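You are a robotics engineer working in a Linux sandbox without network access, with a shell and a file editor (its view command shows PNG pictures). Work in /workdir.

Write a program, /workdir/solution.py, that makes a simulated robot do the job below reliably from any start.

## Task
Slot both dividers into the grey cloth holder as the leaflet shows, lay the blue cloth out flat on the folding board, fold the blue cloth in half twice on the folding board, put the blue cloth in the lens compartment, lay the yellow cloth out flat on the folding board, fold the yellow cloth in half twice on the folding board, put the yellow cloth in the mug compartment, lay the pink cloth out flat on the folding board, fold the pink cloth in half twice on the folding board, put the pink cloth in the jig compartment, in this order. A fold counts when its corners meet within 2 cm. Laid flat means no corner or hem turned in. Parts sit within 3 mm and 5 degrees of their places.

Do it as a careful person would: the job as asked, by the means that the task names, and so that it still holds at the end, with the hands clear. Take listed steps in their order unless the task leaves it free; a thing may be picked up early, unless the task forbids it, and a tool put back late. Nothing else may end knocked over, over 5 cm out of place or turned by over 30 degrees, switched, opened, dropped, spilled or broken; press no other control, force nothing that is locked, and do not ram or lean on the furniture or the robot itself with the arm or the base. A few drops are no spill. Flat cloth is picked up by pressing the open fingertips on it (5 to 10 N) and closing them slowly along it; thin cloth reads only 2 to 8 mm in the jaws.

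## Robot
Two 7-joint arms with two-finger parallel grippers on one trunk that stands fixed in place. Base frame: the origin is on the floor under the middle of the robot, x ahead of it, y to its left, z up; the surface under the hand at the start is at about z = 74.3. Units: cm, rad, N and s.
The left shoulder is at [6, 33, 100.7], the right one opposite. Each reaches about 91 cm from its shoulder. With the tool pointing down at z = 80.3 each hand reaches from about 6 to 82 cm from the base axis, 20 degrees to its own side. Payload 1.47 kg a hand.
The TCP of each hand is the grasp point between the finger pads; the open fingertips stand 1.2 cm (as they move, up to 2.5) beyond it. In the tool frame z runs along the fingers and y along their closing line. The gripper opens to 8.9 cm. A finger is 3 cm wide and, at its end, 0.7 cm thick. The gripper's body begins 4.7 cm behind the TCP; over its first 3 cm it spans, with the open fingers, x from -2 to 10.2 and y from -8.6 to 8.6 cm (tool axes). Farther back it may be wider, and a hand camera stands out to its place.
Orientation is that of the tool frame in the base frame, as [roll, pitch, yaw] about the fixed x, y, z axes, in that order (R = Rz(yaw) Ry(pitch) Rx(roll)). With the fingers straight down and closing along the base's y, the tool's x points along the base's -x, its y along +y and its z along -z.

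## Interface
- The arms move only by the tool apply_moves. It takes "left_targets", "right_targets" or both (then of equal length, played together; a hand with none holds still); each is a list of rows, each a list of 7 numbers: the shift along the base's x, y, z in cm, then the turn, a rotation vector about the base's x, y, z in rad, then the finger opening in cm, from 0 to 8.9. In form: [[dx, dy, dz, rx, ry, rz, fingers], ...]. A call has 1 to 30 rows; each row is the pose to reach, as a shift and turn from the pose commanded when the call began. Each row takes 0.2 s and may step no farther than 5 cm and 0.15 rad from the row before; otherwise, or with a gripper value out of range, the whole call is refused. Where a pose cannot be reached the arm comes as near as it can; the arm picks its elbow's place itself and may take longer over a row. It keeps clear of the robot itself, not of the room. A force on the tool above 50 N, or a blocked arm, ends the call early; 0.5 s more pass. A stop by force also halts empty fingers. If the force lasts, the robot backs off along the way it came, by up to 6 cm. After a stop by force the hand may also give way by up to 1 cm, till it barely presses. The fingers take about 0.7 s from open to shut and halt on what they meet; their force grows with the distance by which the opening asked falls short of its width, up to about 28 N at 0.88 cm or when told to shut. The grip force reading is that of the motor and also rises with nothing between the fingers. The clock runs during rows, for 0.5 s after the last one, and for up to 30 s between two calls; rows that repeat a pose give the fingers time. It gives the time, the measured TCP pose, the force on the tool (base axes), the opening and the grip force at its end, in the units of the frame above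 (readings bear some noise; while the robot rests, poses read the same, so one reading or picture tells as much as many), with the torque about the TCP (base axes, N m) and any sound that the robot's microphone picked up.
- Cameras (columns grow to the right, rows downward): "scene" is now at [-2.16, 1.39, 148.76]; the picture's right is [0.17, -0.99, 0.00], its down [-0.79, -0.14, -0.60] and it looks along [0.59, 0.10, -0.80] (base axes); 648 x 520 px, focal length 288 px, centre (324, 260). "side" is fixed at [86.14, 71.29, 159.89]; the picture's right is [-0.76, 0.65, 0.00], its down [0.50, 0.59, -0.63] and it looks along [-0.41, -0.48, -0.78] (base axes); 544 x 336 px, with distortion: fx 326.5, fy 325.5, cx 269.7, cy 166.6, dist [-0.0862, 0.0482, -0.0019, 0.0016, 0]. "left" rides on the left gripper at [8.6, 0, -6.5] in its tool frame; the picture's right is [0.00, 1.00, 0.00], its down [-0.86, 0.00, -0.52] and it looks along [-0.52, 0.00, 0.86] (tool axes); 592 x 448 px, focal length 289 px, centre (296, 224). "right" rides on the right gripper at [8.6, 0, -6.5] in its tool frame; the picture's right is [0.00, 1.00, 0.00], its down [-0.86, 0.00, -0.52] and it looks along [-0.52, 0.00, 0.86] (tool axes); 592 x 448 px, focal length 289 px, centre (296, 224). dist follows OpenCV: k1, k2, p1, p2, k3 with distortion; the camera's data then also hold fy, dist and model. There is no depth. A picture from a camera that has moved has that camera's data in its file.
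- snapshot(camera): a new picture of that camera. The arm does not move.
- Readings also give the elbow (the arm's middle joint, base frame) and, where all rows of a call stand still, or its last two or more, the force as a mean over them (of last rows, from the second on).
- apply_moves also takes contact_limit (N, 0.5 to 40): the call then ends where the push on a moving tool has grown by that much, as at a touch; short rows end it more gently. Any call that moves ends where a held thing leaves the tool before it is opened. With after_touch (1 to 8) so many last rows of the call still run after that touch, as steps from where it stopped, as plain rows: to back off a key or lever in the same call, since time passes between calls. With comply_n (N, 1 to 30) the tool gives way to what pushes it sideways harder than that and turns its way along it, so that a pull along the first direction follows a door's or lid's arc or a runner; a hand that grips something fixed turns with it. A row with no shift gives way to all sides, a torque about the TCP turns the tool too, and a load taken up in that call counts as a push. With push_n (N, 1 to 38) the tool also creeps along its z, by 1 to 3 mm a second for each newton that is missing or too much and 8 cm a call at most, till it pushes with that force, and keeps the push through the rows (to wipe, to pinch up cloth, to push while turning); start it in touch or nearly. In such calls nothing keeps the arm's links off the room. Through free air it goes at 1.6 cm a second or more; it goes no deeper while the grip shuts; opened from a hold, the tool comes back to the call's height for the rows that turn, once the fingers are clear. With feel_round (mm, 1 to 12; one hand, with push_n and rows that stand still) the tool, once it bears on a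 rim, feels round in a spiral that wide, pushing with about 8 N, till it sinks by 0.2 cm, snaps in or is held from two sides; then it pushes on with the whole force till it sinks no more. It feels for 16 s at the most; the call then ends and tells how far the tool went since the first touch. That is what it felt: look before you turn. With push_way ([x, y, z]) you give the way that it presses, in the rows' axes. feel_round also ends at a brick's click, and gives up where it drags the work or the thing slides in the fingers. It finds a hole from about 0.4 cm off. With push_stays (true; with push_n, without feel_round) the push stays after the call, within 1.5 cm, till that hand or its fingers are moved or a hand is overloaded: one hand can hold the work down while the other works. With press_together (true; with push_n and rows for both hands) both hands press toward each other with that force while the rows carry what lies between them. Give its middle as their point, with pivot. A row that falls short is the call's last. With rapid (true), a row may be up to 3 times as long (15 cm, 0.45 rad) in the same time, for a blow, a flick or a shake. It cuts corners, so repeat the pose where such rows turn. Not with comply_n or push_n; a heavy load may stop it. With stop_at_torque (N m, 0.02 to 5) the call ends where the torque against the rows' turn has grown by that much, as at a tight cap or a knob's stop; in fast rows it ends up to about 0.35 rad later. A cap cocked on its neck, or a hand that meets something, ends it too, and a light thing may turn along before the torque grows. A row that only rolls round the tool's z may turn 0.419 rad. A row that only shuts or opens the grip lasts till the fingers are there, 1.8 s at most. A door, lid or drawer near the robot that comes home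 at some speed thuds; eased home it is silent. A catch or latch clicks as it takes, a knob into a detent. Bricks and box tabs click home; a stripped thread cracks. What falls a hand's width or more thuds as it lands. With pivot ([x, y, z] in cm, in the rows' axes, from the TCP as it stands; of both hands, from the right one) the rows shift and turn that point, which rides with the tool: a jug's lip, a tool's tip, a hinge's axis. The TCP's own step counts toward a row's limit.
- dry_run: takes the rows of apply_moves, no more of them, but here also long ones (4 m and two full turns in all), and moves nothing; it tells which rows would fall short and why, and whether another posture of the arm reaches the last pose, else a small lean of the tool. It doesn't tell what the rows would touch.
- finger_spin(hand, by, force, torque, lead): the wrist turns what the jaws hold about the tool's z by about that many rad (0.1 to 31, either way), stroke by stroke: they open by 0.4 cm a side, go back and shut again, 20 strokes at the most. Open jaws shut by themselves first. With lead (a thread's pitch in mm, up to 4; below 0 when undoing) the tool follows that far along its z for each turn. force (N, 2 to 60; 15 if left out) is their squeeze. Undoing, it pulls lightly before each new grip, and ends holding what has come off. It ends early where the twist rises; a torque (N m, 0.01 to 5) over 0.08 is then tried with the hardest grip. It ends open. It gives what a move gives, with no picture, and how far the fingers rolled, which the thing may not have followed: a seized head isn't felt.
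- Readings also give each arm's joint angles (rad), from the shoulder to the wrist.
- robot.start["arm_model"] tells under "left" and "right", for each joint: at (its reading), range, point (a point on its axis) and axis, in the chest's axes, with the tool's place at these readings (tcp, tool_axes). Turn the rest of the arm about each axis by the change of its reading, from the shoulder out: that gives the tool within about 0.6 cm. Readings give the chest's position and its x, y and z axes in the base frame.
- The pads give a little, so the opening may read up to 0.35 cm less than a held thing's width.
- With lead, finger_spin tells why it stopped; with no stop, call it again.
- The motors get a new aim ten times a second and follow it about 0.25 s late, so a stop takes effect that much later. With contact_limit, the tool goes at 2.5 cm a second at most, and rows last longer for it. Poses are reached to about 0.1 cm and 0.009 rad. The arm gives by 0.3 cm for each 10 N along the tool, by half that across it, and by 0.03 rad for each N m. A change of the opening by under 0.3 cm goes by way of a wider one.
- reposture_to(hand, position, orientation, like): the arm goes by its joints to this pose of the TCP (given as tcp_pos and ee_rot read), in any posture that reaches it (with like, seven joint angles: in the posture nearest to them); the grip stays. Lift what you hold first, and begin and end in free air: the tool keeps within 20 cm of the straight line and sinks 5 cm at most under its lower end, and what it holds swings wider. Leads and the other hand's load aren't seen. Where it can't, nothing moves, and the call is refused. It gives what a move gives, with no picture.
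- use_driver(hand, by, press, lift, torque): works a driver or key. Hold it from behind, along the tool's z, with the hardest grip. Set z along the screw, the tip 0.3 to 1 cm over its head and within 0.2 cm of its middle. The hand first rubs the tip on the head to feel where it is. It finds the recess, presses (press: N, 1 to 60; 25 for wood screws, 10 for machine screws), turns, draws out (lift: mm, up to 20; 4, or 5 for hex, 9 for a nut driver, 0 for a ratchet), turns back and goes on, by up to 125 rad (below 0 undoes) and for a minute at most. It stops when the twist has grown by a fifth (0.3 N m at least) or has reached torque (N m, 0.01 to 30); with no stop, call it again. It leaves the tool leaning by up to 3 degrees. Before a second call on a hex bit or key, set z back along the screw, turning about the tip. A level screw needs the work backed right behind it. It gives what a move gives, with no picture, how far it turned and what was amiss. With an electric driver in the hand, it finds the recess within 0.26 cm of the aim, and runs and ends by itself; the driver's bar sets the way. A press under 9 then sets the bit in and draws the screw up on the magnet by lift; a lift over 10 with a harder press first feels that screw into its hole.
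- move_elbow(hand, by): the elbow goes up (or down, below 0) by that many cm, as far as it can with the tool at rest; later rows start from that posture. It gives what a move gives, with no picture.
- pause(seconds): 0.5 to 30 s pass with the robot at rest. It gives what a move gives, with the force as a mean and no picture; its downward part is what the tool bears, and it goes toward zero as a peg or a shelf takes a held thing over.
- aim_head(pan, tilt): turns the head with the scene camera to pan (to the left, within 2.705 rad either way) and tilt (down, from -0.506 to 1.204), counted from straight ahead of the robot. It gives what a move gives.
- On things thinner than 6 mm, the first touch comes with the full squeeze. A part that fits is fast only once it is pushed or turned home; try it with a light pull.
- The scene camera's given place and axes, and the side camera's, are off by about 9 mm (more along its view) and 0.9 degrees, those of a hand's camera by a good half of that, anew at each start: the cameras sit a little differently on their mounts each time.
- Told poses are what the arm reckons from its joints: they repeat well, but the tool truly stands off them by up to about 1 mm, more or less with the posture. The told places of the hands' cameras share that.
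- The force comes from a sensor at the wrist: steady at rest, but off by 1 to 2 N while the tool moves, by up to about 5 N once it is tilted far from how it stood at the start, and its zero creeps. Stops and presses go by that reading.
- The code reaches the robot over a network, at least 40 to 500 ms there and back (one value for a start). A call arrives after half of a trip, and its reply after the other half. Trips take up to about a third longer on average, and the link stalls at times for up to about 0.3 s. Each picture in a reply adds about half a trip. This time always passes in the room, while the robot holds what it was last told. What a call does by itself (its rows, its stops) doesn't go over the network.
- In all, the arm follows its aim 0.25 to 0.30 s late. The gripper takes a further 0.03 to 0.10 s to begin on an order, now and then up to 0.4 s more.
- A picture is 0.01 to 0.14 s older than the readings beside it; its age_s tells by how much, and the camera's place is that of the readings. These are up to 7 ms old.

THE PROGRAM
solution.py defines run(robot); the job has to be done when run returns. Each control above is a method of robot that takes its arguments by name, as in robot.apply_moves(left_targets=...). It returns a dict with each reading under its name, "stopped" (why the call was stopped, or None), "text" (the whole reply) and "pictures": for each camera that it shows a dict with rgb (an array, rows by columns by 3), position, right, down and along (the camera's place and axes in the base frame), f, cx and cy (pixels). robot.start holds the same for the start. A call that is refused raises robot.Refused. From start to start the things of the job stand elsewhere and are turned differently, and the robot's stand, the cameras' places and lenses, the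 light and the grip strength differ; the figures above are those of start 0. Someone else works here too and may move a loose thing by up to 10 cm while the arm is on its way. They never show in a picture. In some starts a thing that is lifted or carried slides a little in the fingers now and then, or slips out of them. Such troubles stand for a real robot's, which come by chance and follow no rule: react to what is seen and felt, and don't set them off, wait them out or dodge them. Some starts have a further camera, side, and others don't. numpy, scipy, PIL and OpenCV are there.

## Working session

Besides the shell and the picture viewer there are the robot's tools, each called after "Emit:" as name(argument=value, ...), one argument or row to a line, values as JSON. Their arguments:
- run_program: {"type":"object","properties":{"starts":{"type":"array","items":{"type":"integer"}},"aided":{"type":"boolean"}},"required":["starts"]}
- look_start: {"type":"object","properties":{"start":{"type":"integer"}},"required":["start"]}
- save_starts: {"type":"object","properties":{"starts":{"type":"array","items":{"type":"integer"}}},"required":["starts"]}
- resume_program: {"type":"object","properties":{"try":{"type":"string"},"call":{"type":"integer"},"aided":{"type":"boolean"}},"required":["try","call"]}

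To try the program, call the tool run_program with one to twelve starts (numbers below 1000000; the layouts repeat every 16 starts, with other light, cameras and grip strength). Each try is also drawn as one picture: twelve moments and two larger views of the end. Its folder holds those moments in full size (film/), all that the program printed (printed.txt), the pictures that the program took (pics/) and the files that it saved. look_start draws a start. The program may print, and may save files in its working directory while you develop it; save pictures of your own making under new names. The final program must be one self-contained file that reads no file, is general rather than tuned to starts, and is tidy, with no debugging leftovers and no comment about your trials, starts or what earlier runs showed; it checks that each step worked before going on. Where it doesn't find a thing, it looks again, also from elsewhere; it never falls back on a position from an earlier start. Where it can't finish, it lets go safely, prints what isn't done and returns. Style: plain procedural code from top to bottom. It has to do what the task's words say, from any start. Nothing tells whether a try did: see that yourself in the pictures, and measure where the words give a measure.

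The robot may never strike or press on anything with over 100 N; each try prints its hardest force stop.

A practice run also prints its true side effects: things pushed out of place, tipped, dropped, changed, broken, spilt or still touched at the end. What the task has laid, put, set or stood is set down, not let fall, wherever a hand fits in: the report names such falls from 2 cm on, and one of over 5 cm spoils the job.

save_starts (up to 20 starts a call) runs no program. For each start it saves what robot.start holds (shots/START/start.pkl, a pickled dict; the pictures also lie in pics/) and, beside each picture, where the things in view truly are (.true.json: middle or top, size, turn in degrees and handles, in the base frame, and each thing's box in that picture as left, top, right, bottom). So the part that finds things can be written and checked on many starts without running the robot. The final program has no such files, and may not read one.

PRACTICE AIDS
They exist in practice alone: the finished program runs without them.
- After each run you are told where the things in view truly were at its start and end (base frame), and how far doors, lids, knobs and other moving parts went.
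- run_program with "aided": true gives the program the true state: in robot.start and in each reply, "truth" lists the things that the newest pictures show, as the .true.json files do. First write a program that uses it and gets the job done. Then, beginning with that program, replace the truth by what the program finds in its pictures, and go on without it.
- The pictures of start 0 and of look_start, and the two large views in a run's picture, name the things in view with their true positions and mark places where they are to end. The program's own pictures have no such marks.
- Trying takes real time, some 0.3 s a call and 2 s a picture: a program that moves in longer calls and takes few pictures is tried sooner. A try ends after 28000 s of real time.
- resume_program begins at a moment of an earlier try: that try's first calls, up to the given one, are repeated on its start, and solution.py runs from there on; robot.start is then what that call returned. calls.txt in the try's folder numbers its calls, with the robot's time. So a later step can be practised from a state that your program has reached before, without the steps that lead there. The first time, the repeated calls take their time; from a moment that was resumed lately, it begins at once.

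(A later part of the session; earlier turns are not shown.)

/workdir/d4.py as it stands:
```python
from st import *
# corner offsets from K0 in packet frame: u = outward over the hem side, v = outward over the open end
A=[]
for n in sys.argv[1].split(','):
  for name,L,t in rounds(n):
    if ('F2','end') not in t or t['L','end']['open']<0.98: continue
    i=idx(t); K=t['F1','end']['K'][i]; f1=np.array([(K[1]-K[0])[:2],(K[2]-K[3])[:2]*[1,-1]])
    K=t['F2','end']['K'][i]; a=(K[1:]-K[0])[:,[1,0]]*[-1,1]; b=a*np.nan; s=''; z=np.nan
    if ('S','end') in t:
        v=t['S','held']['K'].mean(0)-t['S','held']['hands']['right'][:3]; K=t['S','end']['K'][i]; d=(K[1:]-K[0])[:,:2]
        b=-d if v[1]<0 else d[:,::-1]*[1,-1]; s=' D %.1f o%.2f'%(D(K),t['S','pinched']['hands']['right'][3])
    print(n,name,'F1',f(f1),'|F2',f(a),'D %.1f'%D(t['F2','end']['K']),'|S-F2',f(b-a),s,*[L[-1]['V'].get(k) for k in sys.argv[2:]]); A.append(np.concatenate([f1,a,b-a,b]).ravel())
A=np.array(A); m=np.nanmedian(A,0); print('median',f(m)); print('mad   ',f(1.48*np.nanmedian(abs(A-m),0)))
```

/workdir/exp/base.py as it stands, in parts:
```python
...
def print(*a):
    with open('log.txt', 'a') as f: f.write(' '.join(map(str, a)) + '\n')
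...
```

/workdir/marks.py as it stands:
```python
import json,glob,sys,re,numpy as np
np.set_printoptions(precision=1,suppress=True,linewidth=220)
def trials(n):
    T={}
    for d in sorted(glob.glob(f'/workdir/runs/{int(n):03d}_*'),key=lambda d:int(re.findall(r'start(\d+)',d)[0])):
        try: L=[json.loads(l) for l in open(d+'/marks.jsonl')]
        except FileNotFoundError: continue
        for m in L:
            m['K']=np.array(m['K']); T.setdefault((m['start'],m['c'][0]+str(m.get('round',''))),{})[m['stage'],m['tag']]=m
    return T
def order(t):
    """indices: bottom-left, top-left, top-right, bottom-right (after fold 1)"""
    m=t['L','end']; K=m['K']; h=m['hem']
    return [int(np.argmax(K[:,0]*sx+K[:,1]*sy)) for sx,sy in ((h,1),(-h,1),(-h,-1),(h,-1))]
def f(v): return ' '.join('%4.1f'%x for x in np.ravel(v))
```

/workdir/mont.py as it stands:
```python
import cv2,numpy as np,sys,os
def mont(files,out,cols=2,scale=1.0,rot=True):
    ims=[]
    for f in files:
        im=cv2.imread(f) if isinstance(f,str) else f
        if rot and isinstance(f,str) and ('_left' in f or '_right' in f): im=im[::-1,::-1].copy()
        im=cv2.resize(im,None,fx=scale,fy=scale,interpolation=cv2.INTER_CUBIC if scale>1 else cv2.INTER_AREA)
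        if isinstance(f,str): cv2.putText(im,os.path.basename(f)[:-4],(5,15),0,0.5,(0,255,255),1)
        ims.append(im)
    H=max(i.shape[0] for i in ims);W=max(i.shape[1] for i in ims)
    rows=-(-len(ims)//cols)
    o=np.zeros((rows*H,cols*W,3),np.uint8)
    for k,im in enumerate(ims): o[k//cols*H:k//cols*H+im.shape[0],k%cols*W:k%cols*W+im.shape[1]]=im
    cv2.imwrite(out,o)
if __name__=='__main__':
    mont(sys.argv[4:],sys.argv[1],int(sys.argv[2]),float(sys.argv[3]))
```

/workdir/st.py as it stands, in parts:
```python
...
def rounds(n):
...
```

```bash
cd /workdir; nproc; python3 st.py 45; echo; python3 st.py 46; python3 d4.py 42,45,46 | tail -50
```

```text
2
 96b0 fsstuuusuuust @479
 97b0 fts    0.98 F1  0.1 -3.8 | 0.5  0.1 z0.2 F2 -0.8  1.3 z1.0 D 4.3 S 5.2 (5.2) @576
 97y0 fssttst @901
 98b0 fsststs @512
100b0 ffts   0.97 F1  0.2  0.1 | 0.1  0.5 z0.3 F2 -0.8 -0.3 z0.9 D 1.4 S 1.4 (1.5) @527
100y0 fs     0.98 F1  0.7  0.3 |-0.2  0.7 z0.5 F2 -1.6 -1.5 z0.7 D 2.2 @882
101b0 fstssts @552
105b0 fs     1.00 F1 -0.4  0.8 | 1.2  1.2 z0.3 F2 -0.4  0.4 z1.2 D 2.1 S 2.4 (2.6) @583
105y0 fuussts 0.97 F1  0.7 -0.3 | 0.5  0.2 z0.5 F2 -1.3 -0.6 z1.0 D 1.4 @1107
106b0 fssts  0.99 F1  0.5  0.5 | 0.2  0.8 z0.5 F2 -0.5 -0.6 z1.6 D 1.8 S 1.2 (1.6) @623
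106y0 fssts  0.98 F1 -0.4 -0.8 | 0.3 -0.5 z0.8 F2 -2.1  0.7 z1.0 D 2.2 S 3.0 (3.1) @1069
106p0 fts    1.00 F1  0.5 -0.2 |-0.2  0.4 z0.4 F2 -0.8 -1.1 z0.9 D 1.4 @1322
109b0 ftstss 1.00 F1 -0.1 -0.2 | 0.4  0.3 z0.5 F2 -2.9  0.4 z1.9 D 2.9 S 2.9 (3.2) @681
109y0 fstsst 0.98 F1  1.5 -0.5 | 0.3 -0.1 z0.2 F2 -2.7 -0.6 z1.9 D 2.8 S 3.6 (3.6) @1191
109p0 fsts   @1366
110b0 fsstsst @542
111b0 fts    0.98 F1  0.4  0.3 |-0.1  0.6 z0.4 F2 -0.5 -0.6 z0.8 D 1.2 S 1.2 (1.3) @491
111y0 ftttttttttttttt @811

  0b0 fstststs @390
  0y0 fts    @573
  1b0 ft     0.98 F1  0.0  0.6 | 1.1  1.2 z0.3 F2  0.0  1.5 z1.1 D 1.5 S 1.8 (2.0) @325
  1y0 fsst   @494
  2b0 fts    1.00 F1  0.0  1.0 | 0.8  1.6 z0.3 F2  0.3  0.4 z1.3 D 1.0 S 4.6 (4.6) @506
  2y0 f      @525
  3b0 fttsststs @447
  3y0 f      @508
  4b0 fstsstst @396
  4y0 fs     @529
  5b0 fs     1.00 F1 -0.6  0.2 | 0.7  0.5 z0.5 F2 -0.9  0.5 z1.3 D 1.4 S 2.2 (2.2) @384
  5y0 fsts   @562
  6b0 fts    1.00 F1  0.0  0.3 |-0.2  0.6 z0.5 F2  0.2 -0.4 z0.8 D 0.7 S 0.8 (0.9) @434
  6y0 fs     @528
  7b0 fts    1.00 F1  0.2 -0.1 |-0.5  0.4 z0.6 F2 -0.7 -0.3 z1.1 D 1.0 S 1.2 (1.2) @426
  7y0 fs     @524
 10b0 fts    0.99 F1  0.2 -0.5 | 0.2  0.0 z0.3 F2 -0.5  0.0 z0.9 D 1.7 S 1.9 (1.9) @468
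 10y0 fs     @567
 13b0 ftstssts @463
 13y0 f      @514
 14b0 fts    1.00 F1 -0.2  0.6 | 0.1  1.3 z0.5 F2  0.4  0.7 z1.0 D 2.9 S 3.1 (3.1) @406
 14y0 fss    @568
 15b0 fts    0.98 abort  4.9  8.6  6.8 -11.6 @249
 15b1        1.00 F1  0.9  0.4 | 0.6  0.5 z0.4 F2 -0.4 -1.0 z1.1 D 1.5 S 1.2 (1.4) @476
 15y0 fs     @567
42   0b0 F1 -0.9  0.4 -0.3 -0.8 |F2 -1.0  0.4 -0.4 -0.2 -0.1 -0.8 D 1.5 |S-F2 -0.9  1.2 -0.9  0.8 -0.7  1.3  D 2.5 o0.32
42   0y0 F1 -0.4 -0.3 -0.7 -0.3 |F2  0.3 -1.0 -1.3  1.7 -0.0 -0.3 D 3.1 |S-F2  nan  nan  nan  nan  nan  nan 
42   1b0 F1  0.1 -0.5 -0.6 -1.2 |F2  0.2 -0.4 -0.4  0.5  0.4  0.3 D 1.1 |S-F2 -0.6 -0.8 -0.6 -0.8 -0.5 -0.5  D 1.3 o0.43
42   1y0 F1 -0.4 -0.3 -0.1 -0.2 |F2 -0.6 -0.3 -0.0 -0.2 -0.0 -0.8 D 0.8 |S-F2  0.0  0.1 -0.3  0.0  0.7 -0.3  D 1.6 o0.43
42   1p1 F1 -0.1  0.1 -0.5 -0.5 |F2 -0.2  0.1 -0.2  0.8  0.5  0.4 D 0.8 |S-F2 -0.0  0.1 -0.1 -0.1  0.4 -0.3  D 1.3 o0.43
42   2b0 F1 -0.5  0.9 -0.2 -1.1 |F2 -0.3  0.8 -0.2  0.7  0.2  0.6 D 0.9 |S-F2 -0.1  0.0 -0.5  0.0 -0.1 -0.4  D 1.0 o0.76
42   2y0 F1 -0.2  0.9 -0.2 -1.4 |F2 -0.2  0.8 -0.7  0.8 -0.2  0.8 D 1.1 |S-F2 -0.2  0.2 -0.0 -0.0  0.2 -0.2  D 1.1 o0.45
42   3b0 F1 -0.3 -0.1  0.0 -0.5 |F2 -0.3 -0.1 -0.0 -0.1  0.1 -0.9 D 0.9 |S-F2  0.1  0.0  0.0  0.2  0.3 -0.1  D 1.2 o0.40
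42   3y0 F1  0.7 -0.6 -1.4 -0.0 |F2  0.7 -0.6 -0.3 -3.0  0.8 -0.9 D 3.0 |S-F2 -0.1  0.0  0.1  0.3  0.8 -0.4  D 2.7 o0.84
42   3p0 F1  0.2 -0.7 -0.2 -1.1 |F2 -0.1 -0.4 -0.1  0.1  0.5 -0.3 D 0.7 |S-F2 -0.1  0.4 -0.4  0.3 -0.2  0.1  D 1.0 o0.44
42   6b0 F1  0.6  0.5 -0.9 -0.2 |F2  0.6  0.9 -0.2  1.4  1.0  0.4 D 1.6 |S-F2 -0.2  0.1  0.1  0.2  0.2 -0.2  D 1.9 o0.40
42   8b0 F1 -0.3 -0.5 -0.3  0.2 |F2 -0.2 -0.6 -0.6  0.0 -0.2 -1.2 D 1.3 |S-F2 -0.3  0.1 -0.8  0.6 -0.5  0.4  D 1.6 o0.47
42  10b0 F1 -0.3  0.4  0.6 -1.0 |F2 -0.2  0.3 -0.5  0.3 -0.9  0.2 D 0.9 |S-F2  0.6 -0.2  0.2  0.8  0.5  1.0  D 1.4 o0.44
42  11b1 F1 -0.4 -0.6 -0.6  0.2 |F2 -0.4 -0.5 -0.8 -0.5 -0.1 -1.0 D 1.0 |S-F2  5.1  0.7  0.7  2.9  0.8 -1.6  D 5.3 o0.84
42  13b0 F1 -0.8  0.2 -0.2 -0.6 |F2 -0.2 -0.8 -1.1  0.6 -5.8 -7.1 D 9.2 |S-F2  nan  nan  nan  nan  nan  nan 
42  15b0 F1 -0.6  1.0 -0.3 -0.9 |F2 -0.7  0.8 -0.3  1.0  0.1  1.1 D 1.1 |S-F2 -0.1  0.3 -0.3  0.4  0.4  0.3  D 1.5 o0.43
45  97b0 F1  0.1 -3.8  0.5 -0.1 |F2 -0.0 -4.2 -1.0  0.0 -1.3 -0.8 D 4.3 |S-F2 -0.6 -0.6  0.1  0.4  0.4  0.2  D 5.2 o0.39
45 100y0 F1  0.7  0.3 -0.2 -0.7 |F2  0.8  0.3  0.6 -1.1  1.5 -1.6 D 2.2 |S-F2  nan  nan  nan  nan  nan  nan 
45 105b0 F1 -0.4  0.8  1.2 -1.2 |F2 -0.5  0.8  0.8 -0.9 -0.4 -0.4 D 2.1 |S-F2 -1.4  0.7 -2.0  0.8 -1.8  0.5  D 2.4 o0.46
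45 106b0 F1  0.5  0.5  0.2 -0.8 |F2  1.7 -0.5  0.5 -0.8  0.6 -0.5 D 1.8 |S-F2 -0.5  0.3 -0.3 -0.1 -0.5  0.3  D 1.2 o0.52
45 106y0 F1 -0.4 -0.8  0.3  0.5 |F2  1.2 -1.4  0.1 -0.4 -0.7 -2.1 D 2.2 |S-F2 -0.4  0.7 -0.9  1.2 -1.5  1.5  D 3.0 o0.37
45 106p0 F1  0.5 -0.2 -0.2 -0.4 |F2  0.5 -0.2  0.6 -0.2  1.1 -0.8 D 1.4 |S-F2  nan  nan  nan  nan  nan  nan 
45 109b0 F1 -0.1 -0.2  0.4 -0.3 |F2 -0.1 -0.2 -0.0 -2.2 -0.4 -2.9 D 2.9 |S-F2  0.1  0.0  0.4 -0.7  0.6  0.0  D 2.9 o0.37
45 109y0 F1  1.5 -0.5  0.3  0.1 |F2  1.5 -0.6  0.5 -1.3  0.6 -2.7 D 2.8 |S-F2 -0.8  1.8 -2.4  4.4 -0.8  2.8  D 3.6 o0.37
45 111b0 F1  0.4  0.3 -0.1 -0.6 |F2  0.8 -0.2 -0.0  0.5  0.6 -0.5 D 1.2 |S-F2 -0.8  0.3 -0.8  0.4 -0.7  0.5  D 1.2 o0.43
46   1b0 F1  0.0  0.6  1.1 -1.2 |F2 -0.1  0.6 -0.8 -0.1 -1.5  0.0 D 1.5 |S-F2 -0.6  0.1 -0.5  0.1 -0.3  0.4  D 1.8 o0.49
46   2b0 F1  0.0  1.0  0.8 -1.6 |F2 -0.0  1.0  0.1  0.0 -0.4  0.3 D 1.0 |S-F2  1.8 -1.5  0.8 -1.1  1.5 -4.8  D 4.6 o0.95
46   5b0 F1 -0.6  0.2  0.7 -0.5 |F2 -0.7 -0.1 -0.1  0.4 -0.5 -0.9 D 1.4 |S-F2 -1.5  0.4 -1.6  0.7 -0.5  0.3  D 2.2 o0.45
46   6b0 F1  0.0  0.3 -0.2 -0.6 |F2  0.1  0.2 -0.2  0.6  0.4  0.2 D 0.7 |S-F2 -0.2 -0.1  0.0 -0.0  0.1  0.1  D 0.8 o0.47
46   7b0 F1  0.2 -0.1 -0.5 -0.4 |F2  0.2 -0.2 -0.4  0.0  0.3 -0.7 D 1.0 |S-F2 -0.7  0.4 -0.6  0.2 -0.3  0.3  D 1.2 o0.48
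46  10b0 F1  0.2 -0.5  0.2 -0.0 |F2  0.3 -0.7 -0.2  0.9 -0.0 -0.5 D 1.7 |S-F2  0.9 -0.1  0.7  0.1  0.9  0.1  D 1.9 o0.44
46  14b0 F1 -0.2  0.6  0.1 -1.3 |F2 -0.0  0.4 -2.1  2.0 -0.7  0.4 D 2.9 |S-F2 -0.4 -0.1 -0.3  0.0  0.1 -0.1  D 3.1 o0.47
46  15b1 F1  0.9  0.4  0.6 -0.5 |F2  1.3  0.0  1.4  0.6  1.0 -0.4 D 1.5 |S-F2 -0.6  0.1 -0.6  0.3 -0.3  0.2  D 1.2 o0.40
median -0.1  0.2 -0.2 -0.5  0.0 -0.2 -0.2  0.0  0.0 -0.5 -0.2  0.1 -0.3  0.2  0.1  0.1 -0.2  0.1 -0.6  0.6  0.1 -0.2
mad     0.4  0.6  0.6  0.6  0.4  0.6  0.4  0.9  0.7  0.7  0.4  0.3  0.6  0.3  0.7  0.4  0.7  0.9  0.7  0.7  0.9  0.6
```

```bash
cd /workdir; cat d5.py; python3 d5.py 42,45,46; cat marks.py cc.py
```

```text
from st import *
A=[]
print('           seen-true Lxy Rxy     | bottom moved after servo | top-hand at servo   | top end - held hand  | err     top')
for n in sys.argv[1].split(','):
  for name,L,t in rounds(n):
    if ('F1','end') not in t or t['L','end']['open']<0.98: continue
    i=idx(t); g=lambda tag:t['F1',tag]['K'][i][:,:2]; H=lambda tag:np.array([t['F1',tag]['hands'][h][:2] for h in('left','right')]); V=t['F1','servo']['V']
    r=[np.array([V['seen_left'],V['seen_right']])-g('servo')[[0,3]],(g('end')-g('servo'))[[0,3]],g('servo')[1:3]-H('servo'),g('end')[1:3]-H('held'),g('end')[1:3]-g('end')[[0,3]]]
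    print(n,name,' | '.join(f(x) for x in r),t['F1','end']['top'],'w%.1f'%(g('servo')[0,1]-g('servo')[3,1])); A.append(np.ravel(r))
A=np.array(A); m=np.nanmedian(A,0); print('median  ',' | '.join(map(f,m.reshape(-1,4)))); print('mad     ',' | '.join(map(f,(1.48*np.nanmedian(abs(A-m),0)).reshape(-1,4))))
           seen-true Lxy Rxy     | bottom moved after servo | top-hand at servo   | top end - held hand  | err     top
42   0b0  0.0 -0.4  0.3 -1.1 |  1.2  0.1  1.6 -1.7 |  2.1  0.7  1.6 -0.8 |  2.3  5.2  2.1 -3.7 | -0.9  0.4 -0.3  0.8 1.5 w23.6
42   0y0  1.2  0.3 -0.1 -0.1 |  2.9 -0.2  0.8 -1.5 |  2.2  0.6  1.3 -1.5 |  2.7  3.5  1.9 -5.8 | -0.4 -0.3 -0.7  0.3 1.6 w24.8
42   1b0  0.1 -0.2 -0.1 -0.1 |  0.2  0.8  0.4 -0.2 |  1.7  0.9  1.6 -0.6 |  1.5  4.1  1.8 -3.4 |  0.1 -0.5 -0.6  1.2 1.5 w24.4
42   1y0  0.1 -0.2 -0.0 -0.1 |  0.5  0.4  0.3 -0.2 |  1.8  0.8  1.5 -0.4 |  1.7  5.1  1.8 -4.1 | -0.4 -0.3 -0.1  0.2 1.4 w25.2
42   1p1  1.6 -0.6 -0.0 -0.1 |  1.5  2.6  0.8  0.6 |  1.7  0.5  1.7 -0.5 |  1.3  6.0  2.1 -3.3 | -0.1  0.1 -0.5  0.5 1.3 w23.9
42   2b0 -0.6  0.2  0.0  0.3 |  0.1  0.9  0.4 -0.1 |  2.1  1.2  1.4 -0.1 |  1.6  6.1  2.1 -3.4 | -0.5  0.9 -0.2  1.1 1.7 w24.9
42   2y0 -0.0 -0.2 -0.2 -0.1 |  0.4  0.2  0.6 -0.2 |  2.1  0.7  1.8 -0.5 |  1.6  5.8  2.4 -3.5 | -0.2  0.9 -0.2  1.4 1.9 w25.6
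42   3b0 -0.0 -0.1 -0.1 -0.0 |  0.7  0.5  0.5 -0.1 |  1.9  0.4  1.5 -0.9 |  2.0  5.2  2.2 -3.6 | -0.3 -0.1  0.0  0.5 1.5 w25.1
42   3y0 -0.0 -0.1 -0.4 -0.1 | -0.2  1.7  0.5 -0.2 |  2.0  0.7  1.3 -0.3 |  1.8  4.8  1.3 -4.2 |  0.7 -0.6 -1.4  0.0 1.8 w23.9
42   3p0 -0.0 -0.1 -0.2  0.2 |  0.0  0.9  0.2  0.0 |  1.8  0.9  1.8 -0.7 |  1.9  4.3  1.8 -3.8 |  0.2 -0.7 -0.2  1.1 1.4 w25.2
42   4b0 -0.2  0.3 -0.1  0.1 |  1.4  3.0  1.3  2.2 |  2.2  0.1  1.7 -1.0 |  3.1  4.9  2.4 -3.0 |  0.2 -1.6 -1.0 -0.5 1.8 w24.3
42   6b0 -0.3  0.0 -0.2 -0.2 |  0.1  0.1  1.0 -0.6 |  2.1  0.6  1.8 -0.7 |  2.5  4.0  2.0 -4.7 |  0.6  0.5 -0.9  0.2 1.5 w24.0
42   6y0 -0.0  0.0 -0.2  0.0 |  0.2  0.9  0.2 -0.1 |  1.9  1.2  1.8 -0.7 |  1.0  5.5  2.8 -3.4 | -0.2 -0.3  0.3  0.4 3.0 w24.7
42   8b0 -0.1 -0.2 -0.1  0.1 |  0.5 -0.4  0.3 -0.8 |  1.8  0.7  2.0 -0.6 |  2.3  3.8  1.3 -5.4 | -0.3 -0.5 -0.3 -0.2 1.4 w25.2
42  10b0 -0.0 -0.1 -0.0  0.1 |  0.6 -0.1 -0.2 -0.4 |  2.0  1.1  1.7 -0.4 |  2.0  5.2  2.0 -3.9 | -0.3  0.4  0.6  1.0 1.5 w25.6
42  11b1  0.1 -0.1 -0.4 -0.9 |  0.6  0.2  1.5 -1.1 |  1.6  0.7  2.2  0.1 |  2.1  4.4  2.6 -4.8 | -0.4 -0.6 -0.6 -0.2 1.5 w24.3
42  13b0 -0.2 -0.1 -0.1 -0.4 |  0.5  0.4  1.6 -1.6 |  1.4  0.7  2.3  0.5 |  1.8  4.4  2.8 -4.5 | -0.8  0.2 -0.2  0.6 1.4 w23.5
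42  15b0 -0.2  0.0 -0.0  0.1 |  0.7  1.3  0.6  0.3 |  2.0  0.5  1.7 -0.5 |  1.8  6.1  2.1 -3.6 | -0.6  1.0 -0.3  0.9 1.4 w24.7
45  97b0  0.1 -0.2  0.1  0.2 | -0.1  0.3  0.4  0.2 |  1.3  0.3  1.8 -0.9 |  0.9  1.9  2.5 -3.7 |  0.1 -3.8  0.5  0.1 2.5 w25.7
45 100y0 -0.2  0.0 -0.0  0.2 | -0.3 -0.1  0.5 -0.7 |  2.0  0.5  0.7 -1.5 |  2.2  4.7  1.4 -4.8 |  0.7  0.3 -0.2  0.7 2.5 w25.5
45 105b0 -0.1 -0.1  0.0  0.1 |  0.4 -0.1 -0.3 -0.6 |  1.3  0.7  1.8 -0.7 |  1.7  5.2  1.9 -3.8 | -0.4  0.8  1.2  1.2 1.5 w25.1
45 106b0 -0.3  0.2 -0.1  0.2 | -0.3  0.8  0.1  0.0 |  2.1  0.4  1.7 -0.6 |  1.7  6.1  1.8 -3.6 |  0.5  0.5  0.2  0.8 2.5 w25.3
45 106y0 -0.6  0.4 -0.1  0.2 |  0.4  0.8  0.2 -0.4 |  1.8  0.8  1.8 -0.8 |  1.9  4.6  1.9 -4.7 | -0.4 -0.8  0.3 -0.5 2.6 w24.6
45 106p0 -0.2 -0.0 -0.1  0.3 | -0.2  1.1  0.7  1.0 |  1.9  0.7  1.8 -0.8 |  1.8  5.9  2.0 -3.5 |  0.5 -0.2 -0.2  0.4 1.4 w26.0
45 109b0 -0.1  0.0  0.3  0.3 |  0.4  0.3  0.7 -0.6 |  1.7  0.7  1.9 -0.7 |  2.1  4.0  1.8 -5.0 | -0.1 -0.2  0.4  0.3 1.3 w24.8
45 109y0 -0.0 -0.1 -0.1  0.1 | -0.3  0.6  0.4 -0.6 |  2.6  1.0  1.3 -1.8 |  2.6  4.6  2.2 -5.0 |  1.5 -0.5  0.3 -0.1 1.9 w24.8
45 111b0 -0.1 -0.0 -0.2 -0.1 | -0.1  1.3  0.5  0.0 |  2.0  0.6  1.9 -0.5 |  1.6  5.7  2.0 -3.6 |  0.4  0.3 -0.1  0.6 1.7 w24.5
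46   1b0  0.0 -0.1 -0.1 -0.2 |  1.0  0.2 -0.4 -0.4 |  2.6  0.8  1.8 -0.5 |  2.8  5.2  1.6 -4.0 |  0.0  0.6  1.1  1.2 1.9 w25.3
46   2b0 -0.2  0.0  0.2  0.3 |  0.1  1.4  0.2 -0.1 |  2.1  0.7  1.7 -0.6 |  1.5  5.9  2.3 -3.5 |  0.0  1.0  0.8  1.6 1.7 w24.7
46   5b0 -0.3 -0.1  0.0  0.2 |  0.3  0.5  0.0 -0.4 |  1.9  0.9  1.8 -0.8 |  1.3  5.5  2.1 -3.6 | -0.6  0.2  0.7  0.5 2.8 w24.7
46   6b0 -0.1 -0.0 -0.0 -0.0 |  0.3  0.9  0.8  0.6 |  2.0  0.6  1.8 -0.7 |  1.6  6.1  2.2 -3.6 |  0.0  0.3 -0.2  0.6 1.9 w25.8
46   7b0 -0.1  0.1 -0.2  0.0 | -0.2  1.8  0.7  1.0 |  1.9  0.5  1.6 -0.4 |  1.4  6.0  1.8 -3.4 |  0.2 -0.1 -0.5  0.4 1.5 w25.3
46  10b0 -0.1 -0.0 -0.0  0.2 |  0.1  0.1  0.0 -0.3 |  1.6  0.7  1.5 -0.8 |  1.9  4.4  1.5 -4.9 |  0.2 -0.5  0.2  0.0 1.5 w25.6
46  14b0 -0.4  0.2 -0.1  0.3 |  0.3  0.6  0.1  0.1 |  2.1  0.6  1.8 -0.7 |  1.6  5.6  1.9 -3.6 | -0.2  0.6  0.1  1.3 1.8 w25.6
46  15b1 -0.2 -0.1 -0.0  0.1 | -0.3  0.8  0.2 -0.4 |  2.2  0.4  1.8 -0.3 |  2.1  5.3  2.3 -4.6 |  0.9  0.4  0.6  0.5 1.5 w24.9
median   -0.1 -0.1 -0.1  0.1 |  0.3  0.6  0.4 -0.2 |  2.0  0.7  1.8 -0.7 |  1.8  5.2  2.0 -3.7 | -0.1  0.1 -0.2  0.5
mad       0.2  0.1  0.1  0.2 |  0.4  0.6  0.4  0.4 |  0.2  0.2  0.1  0.2 |  0.4  1.1  0.3  0.4 |  0.4  0.6  0.6  0.6
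import json,glob,sys,re,numpy as np
np.set_printoptions(precision=1,suppress=True,linewidth=220)
def trials(n):
    T={}
    for d in sorted(glob.glob(f'/workdir/runs/{int(n):03d}_*'),key=lambda d:int(re.findall(r'start(\d+)',d)[0])):
        try: L=[json.loads(l) for l in open(d+'/marks.jsonl')]
        except FileNotFoundError: continue
        for m in L:
            m['K']=np.array(m['K']); T.setdefault((m['start'],m['c'][0]+str(m.get('round',''))),{})[m['stage'],m['tag']]=m
    return T
def order(t):
    """indices: bottom-left, top-left, top-right, bottom-right (after fold 1)"""
    m=t['L','end']; K=m['K']; h=m['hem']
    return [int(np.argmax(K[:,0]*sx+K[:,1]*sy)) for sx,sy in ((h,1),(-h,1),(-h,-1),(h,-1))]
def f(v): return ' '.join('%4.1f'%x for x in np.ravel(v))
from off import *
# cc.py run cols px halfx halfy start[c]:ids  -> contrast-stretched grey top views with true corners
ims=[]; k=float(sys.argv[3]); R=np.array([float(sys.argv[4]),float(sys.argv[5])])
for a in sys.argv[6:]:
    s,ids=a.split(':'); c={'b':'blue','y':'yellow','p':'pink'}.get(s[-1],'blue'); s=s.strip('byp')
    for i in ids.split(','):
        p=load(f'runs/{int(sys.argv[1]):03d}_start{s}/p{int(i):03d}.pkl'); z=74.8
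        o=cloth_outline(p,c,z); cen=(o.min(0)+o.max(0))/2
        g=level_grid(cen-R,cen+R-1e-3,z,k); im=resample(p,cv2.GaussianBlur(p['rgb'].astype(np.float32).mean(2),(0,0),0.6),g)[0]
        m=cv2.erode((resample(p,cloth_share(p,c),g)[0]>0.9).astype(np.uint8),np.ones((5,5)))>0
        med=np.median(im[m]); im=up(np.clip(150+250*(im/med-1),0,255).astype(np.uint8)); n=np.array(im.shape[:2])
        P=lambda q:(np.round((n-1-(np.asarray(q)[...,:2]-(cen-R))*k)[...,::-1]*8)).astype(np.int32)
        t=p['T'].get(c+' cloth')
        if t:
            for q in t['own_corners']: cv2.circle(im,tuple(int(v) for v in P(on_level(p,project(p,q),z))),12,(0,0,255),-1,cv2.LINE_AA,3)
        ims.append(label(im,f"{s} {i}"))
mont(ims,'view/a.png',int(sys.argv[2]),1)
```

```bash
cd /workdir; cat s36.py; python3 s36.py 36 | cut -c1-230; sed -n '/^def fold_once/,/^def fold_again/p' src_036/60_fold.py | head -120
```

```text
from marks import *
import itertools
def spread(K):
    K=np.array(K); return max(np.linalg.norm(a-b) for a,b in itertools.combinations(K,2))
def pairs(K):
    K=np.array(K); 
    best=min(((np.linalg.norm(K[a]-K[b]),np.linalg.norm(K[c]-K[d])) for a,b,c,d in((0,1,2,3),(0,3,1,2),(0,2,1,3))),key=sum)
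    return best
for d in sorted(glob.glob(f'runs/{int(sys.argv[1]):03d}_*'),key=lambda d:int(re.findall(r'start(\d+)',d)[0])):
    try: L=[json.loads(l) for l in open(d+'/marks.jsonl')]
    except: continue
    for c in ('blue','yellow','pink'):
        M=[m for m in L if m['c']==c]
        if not M: continue
        s=d.split('start')[-1]+c[0]+' '
        for m in M:
            st,tg=m['stage'],m['tag']
            if st=='L':
                if tg in('fetch','pull','spread') or tg.startswith('turn'): s+='%s(%s) '%(tg[:4] if tg[0]!='t' else tg,m['open'] if not isinstance(m['open'],float) else '%.2f'%m['open'])
                if tg=='end': s+='=%s z%.1f '%(m['open'],max(k[2] for k in m['K']))
            elif tg=='end':
                s+='| %s %s z%.1f '%(st,f(pairs(m['K'])) if st=='F1' else '%.1f'%spread(m['K']),max(k[2] for k in m['K']))
            elif tg=='missed': s+='!'+st+' '
        print(s)
    print('   ',[l.strip() for l in open(d+'/log.txt') if l.startswith('@FAIL')], L[-1]['t'])
0b fetc(0.47) spre(0.58) spre(0.58) spre(0.58) spre(0.58) spre(0.58) spre(0.67) =0.67 z0.1 
    ['@FAIL it would not lie flat', '@FAIL no grip'] 420.6
1b fetc(0.53) turn-1.9(0.94) spre(0.92) =0.95 z0.1 | F1  0.7  1.5 z1.4 | F2 1.5 z1.4 | S 3.6 z2.0 
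1y fetc(0.32) spre(0.65) turn-2.8(0.80) spre(0.81) =0.98 z0.1 | F1  0.7  2.9 z1.5 | F2 2.8 z2.0 | S 3.8 z1.9 
1p fetc(1.00) turn-1.5(0.90) spre(0.86) spre(0.87) turn3.0(0.72) spre(0.67) turn1.4(0.89) =0.88 z0.9 
    ['@FAIL it would not lie flat', '@FAIL no grip'] 1181.6
2b fetc(0.44) turn-2.0(0.78) spre(0.85) spre(0.89) turn3.0(0.73) spre(0.71) =0.99 z1.1 | F1  1.7  3.9 z0.7 | F2 4.5 z2.8 | S 6.8 z1.8 
2y fetc(0.32) turn0.6(0.55) spre(0.57) =0.99 z0.2 | F1  3.9  4.7 z0.4 | F2 5.0 z0.8 | S 6.5 z4.2 
2p fetc(1.00) turn-1.6(0.88) spre(0.87) turn-3.1(0.87) spre(0.86) =1.0 z0.9 | F1  4.4  0.7 z0.4 | F2 5.1 z1.0 | S 5.2 z1.0 
    [] 1225.6
4b fetc(0.50) spre(0.65) spre(0.83) spre(0.76) turn-3.1(0.73) spre(0.73) spre(0.92) =0.93 z1.2 | F1  4.1  1.0 z3.5 | F2 2.9 z3.0 | S 3.9 z1.9 
4y fetc(0.31) spre(0.56) turn2.6(0.63) spre(0.63) spre(0.79) spre(0.66) turn-3.1(0.63) =0.65 z1.6 | F1  3.0  3.1 z1.2 | F2 4.4 z2.3 | S 7.3 z1.1 
4p fetc(1.00) turn3.1(0.87) spre(0.89) =1.0 z1.2 | F1  0.7  0.2 z0.2 | F2 1.2 z0.9 | S 1.3 z0.9 
    ['@FAIL it would not lie flat', '@FAIL it would not lie flat'] 1455.4
5b fetc(0.44) spre(0.90) =0.98 z0.1 | F1  4.4  0.9 z2.5 | F2 3.4 z0.6 | S 4.5 z3.2 
5y fetc(0.32) turn-1.2(0.74) spre(0.72) spre(0.79) spre(0.68) spre(0.53) spre(0.53) =0.47 z1.1 
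    ['@FAIL it would not lie flat', '@FAIL no grip'] 821.2
6b fetc(0.50) turn-2.0(0.88) spre(0.84) spre(0.97) spre(0.94) turn-3.0(0.92) turn-1.8(0.82) =0.81 z0.7 
    ['@FAIL it would not lie flat', '@FAIL no grip'] 508.1
7b fetc(0.44) turn-1.8(0.89) spre(0.81) turn1.5(0.93) =0.95 z0.5 | F1  3.0  4.0 z1.8 | F2 4.7 z2.3 !S !S !S !S !S | S 4.8 z1.0 
    [] 513.0
9b fetc(0.47) spre(0.78) spre(0.85) spre(0.70) spre(0.57) spre(0.58) spre(0.62) =0.85 z0.3 | F1  4.2  2.8 z1.3 | F2 4.6 z0.8 | S 4.0 z1.3 
9y fetc(0.32) turn-1.4(0.68) spre(0.69) spre(0.85) spre(0.82) spre(0.82) turn-3.0(0.80) =0.72 z1.6 
    ['@FAIL it would not lie flat', '@FAIL it would not lie flat', '@FAIL no grip'] 1164.1
10b fetc(0.52) turn2.9(0.68) spre(0.68) turn-3.1(0.91) spre(0.89) spre(0.84) spre(0.65) =0.47 z0.7 
    ['@FAIL it would not lie flat', '@FAIL no grip'] 597.2
13b fetc(0.52) spre(0.69) turn-1.6(0.79) spre(0.79) spre(0.81) turn3.0(0.67) spre(0.66) =0.86 z0.8 | F1  2.2  2.0 z0.4 !F2 !F2 !F2 !F2 !F2 
    ['@FAIL it would not lie flat', '@FAIL no grip'] 693.9
14b fetc(0.46) turn-1.7(0.82) spre(0.80) spre(0.95) =0.98 z0.1 | F1  0.4  3.1 z2.7 | F2 1.2 z0.9 | S 1.7 z0.8 
14y fetc(0.34) spre(0.68) turn-3.1(0.88) spre(0.86) spre(0.93) turn-3.1(0.88) spre(0.83) =0.93 z1.2 | F1  1.3  1.0 z1.2 | F2 3.2 z2.7 | S 5.3 z1.9 
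14p fetc(1.00) turn-1.6(0.92) spre(0.88) spre(0.88) spre(0.78) spre(0.61) spre(0.47) =0.37 z0.6 
    ['@FAIL it would not lie flat', '@FAIL it would not lie flat', '@FAIL no grip'] 1535.7
15b fetc(0.49) turn-1.7(0.88) spre(0.86) spre(0.84) spre(0.70) spre(0.56) spre(0.60) =0.73 z1.4 
    ['@FAIL it would not lie flat', '@FAIL no grip'] 573.7
def fold_once(job, colour, outline):
    """Fold the flat cloth in half. The direction in which its hems then face."""
    ahead = job["board"][3]
    side = 1 if midline(job) > 0 else -1
    aside = np.clip(midline(job) - 4.7 * side, -4, 3)
    if abs(midline(job) - aside) > 12:
        fold_by_lifting(job, colour, outline)
        return ahead + np.pi
    fold_over(job, colour, outline, ahead + np.pi, aside, {"left": 0.15, "right": 0.85}, (side, 0), 1)
    return ahead


def fold_again(job, colour, outline, hems):
```

```bash
cd /workdir; cat pid.py; cat off.py; python3 - <<'E'
from st import *
for name,L,t in rounds(46):
    if ('F1','end') in t: print(name,[ (k,t[k]['pic']) for k in t if k[1]=='end'])
E
```

```text
from st import *
want=sys.argv[4].split(',') if len(sys.argv)>4 else None
R={n.strip():t for n,L,t in rounds(sys.argv[1])}
print(' '.join('%s:%d'%(n[:-1],R[n][sys.argv[2],sys.argv[3]]['pic']) for n in (want or R) if (sys.argv[2],sys.argv[3]) in R[n]))
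"""offline helpers: loads src/*.py into this namespace"""
import glob,pickle,os,sys,re
exec(''.join(open(f).read() for f in sorted(glob.glob('/workdir/src/*.py'))))
from mont import mont
np.set_printoptions(precision=2,suppress=True,linewidth=200)
def load(f):
    p=pickle.load(open(f,'rb')); p['rgb']=cv2.imdecode(p['rgb'],1); p['file']=f
    T=p.get('truth'); p['T']={t['name']:t for t in (T['things'] if isinstance(T,dict) else T or [])}
    return mounted(p,p['mount'])
def loadall(d): return [load(f) for f in sorted(glob.glob(d+'/p[0-9]*.pkl'))]
def runs(n): return sorted(glob.glob(f'/workdir/runs/{int(n):03d}_*'),key=lambda d:int(re.findall(r'start(\d+)',d)[0]))
def up(im):
    """level grid image (x cols, y rows) -> robot's view (x up, y left), BGR"""
    im=im.swapaxes(0,1)[::-1,::-1]
    return np.ascontiguousarray(im[...,::-1]) if im.ndim==3 else cv2.cvtColor(np.ascontiguousarray(im),cv2.COLOR_GRAY2BGR)
def label(im,t,y=14): cv2.putText(im,str(t),(3,y),0,0.45,(0,0,0),3); cv2.putText(im,str(t),(3,y),0,0.45,(0,255,255),1); return im
def pic(p): return label(np.ascontiguousarray(p['rgb'][::-1,::-1,::-1] if p['camera']!='scene' else p['rgb'][...,::-1]),f"{p['file'][-17:-4]} {p['tag']}")
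  1b0 [(('L', 'end'), 18), (('F1', 'end'), 23), (('F2', 'end'), 29), (('S', 'end'), 33)]
  2b0 [(('L', 'end'), 23), (('F1', 'end'), 28), (('F2', 'end'), 33), (('S', 'end'), 47)]
  5b0 [(('L', 'end'), 22), (('F1', 'end'), 27), (('F2', 'end'), 31), (('S', 'end'), 36)]
  6b0 [(('L', 'end'), 23), (('F1', 'end'), 28), (('F2', 'end'), 32), (('S', 'end'), 37)]
  7b0 [(('L', 'end'), 23), (('F1', 'end'), 28), (('F2', 'end'), 34), (('S', 'end'), 38)]
 10b0 [(('L', 'end'), 23), (('F1', 'end'), 28), (('F2', 'end'), 32), (('S', 'end'), 36)]
 14b0 [(('L', 'end'), 23), (('F1', 'end'), 28), (('F2', 'end'), 32), (('S', 'end'), 36)]
 15b1 [(('L', 'end'), 31), (('F1', 'end'), 36), (('F2', 'end'), 40), (('S', 'end'), 44)]
```

```bash
cd /workdir; python3 cc.py 46 3 17 9 15.5 $(python3 pid.py 46 F1 end)
```

```text
(no output)
```

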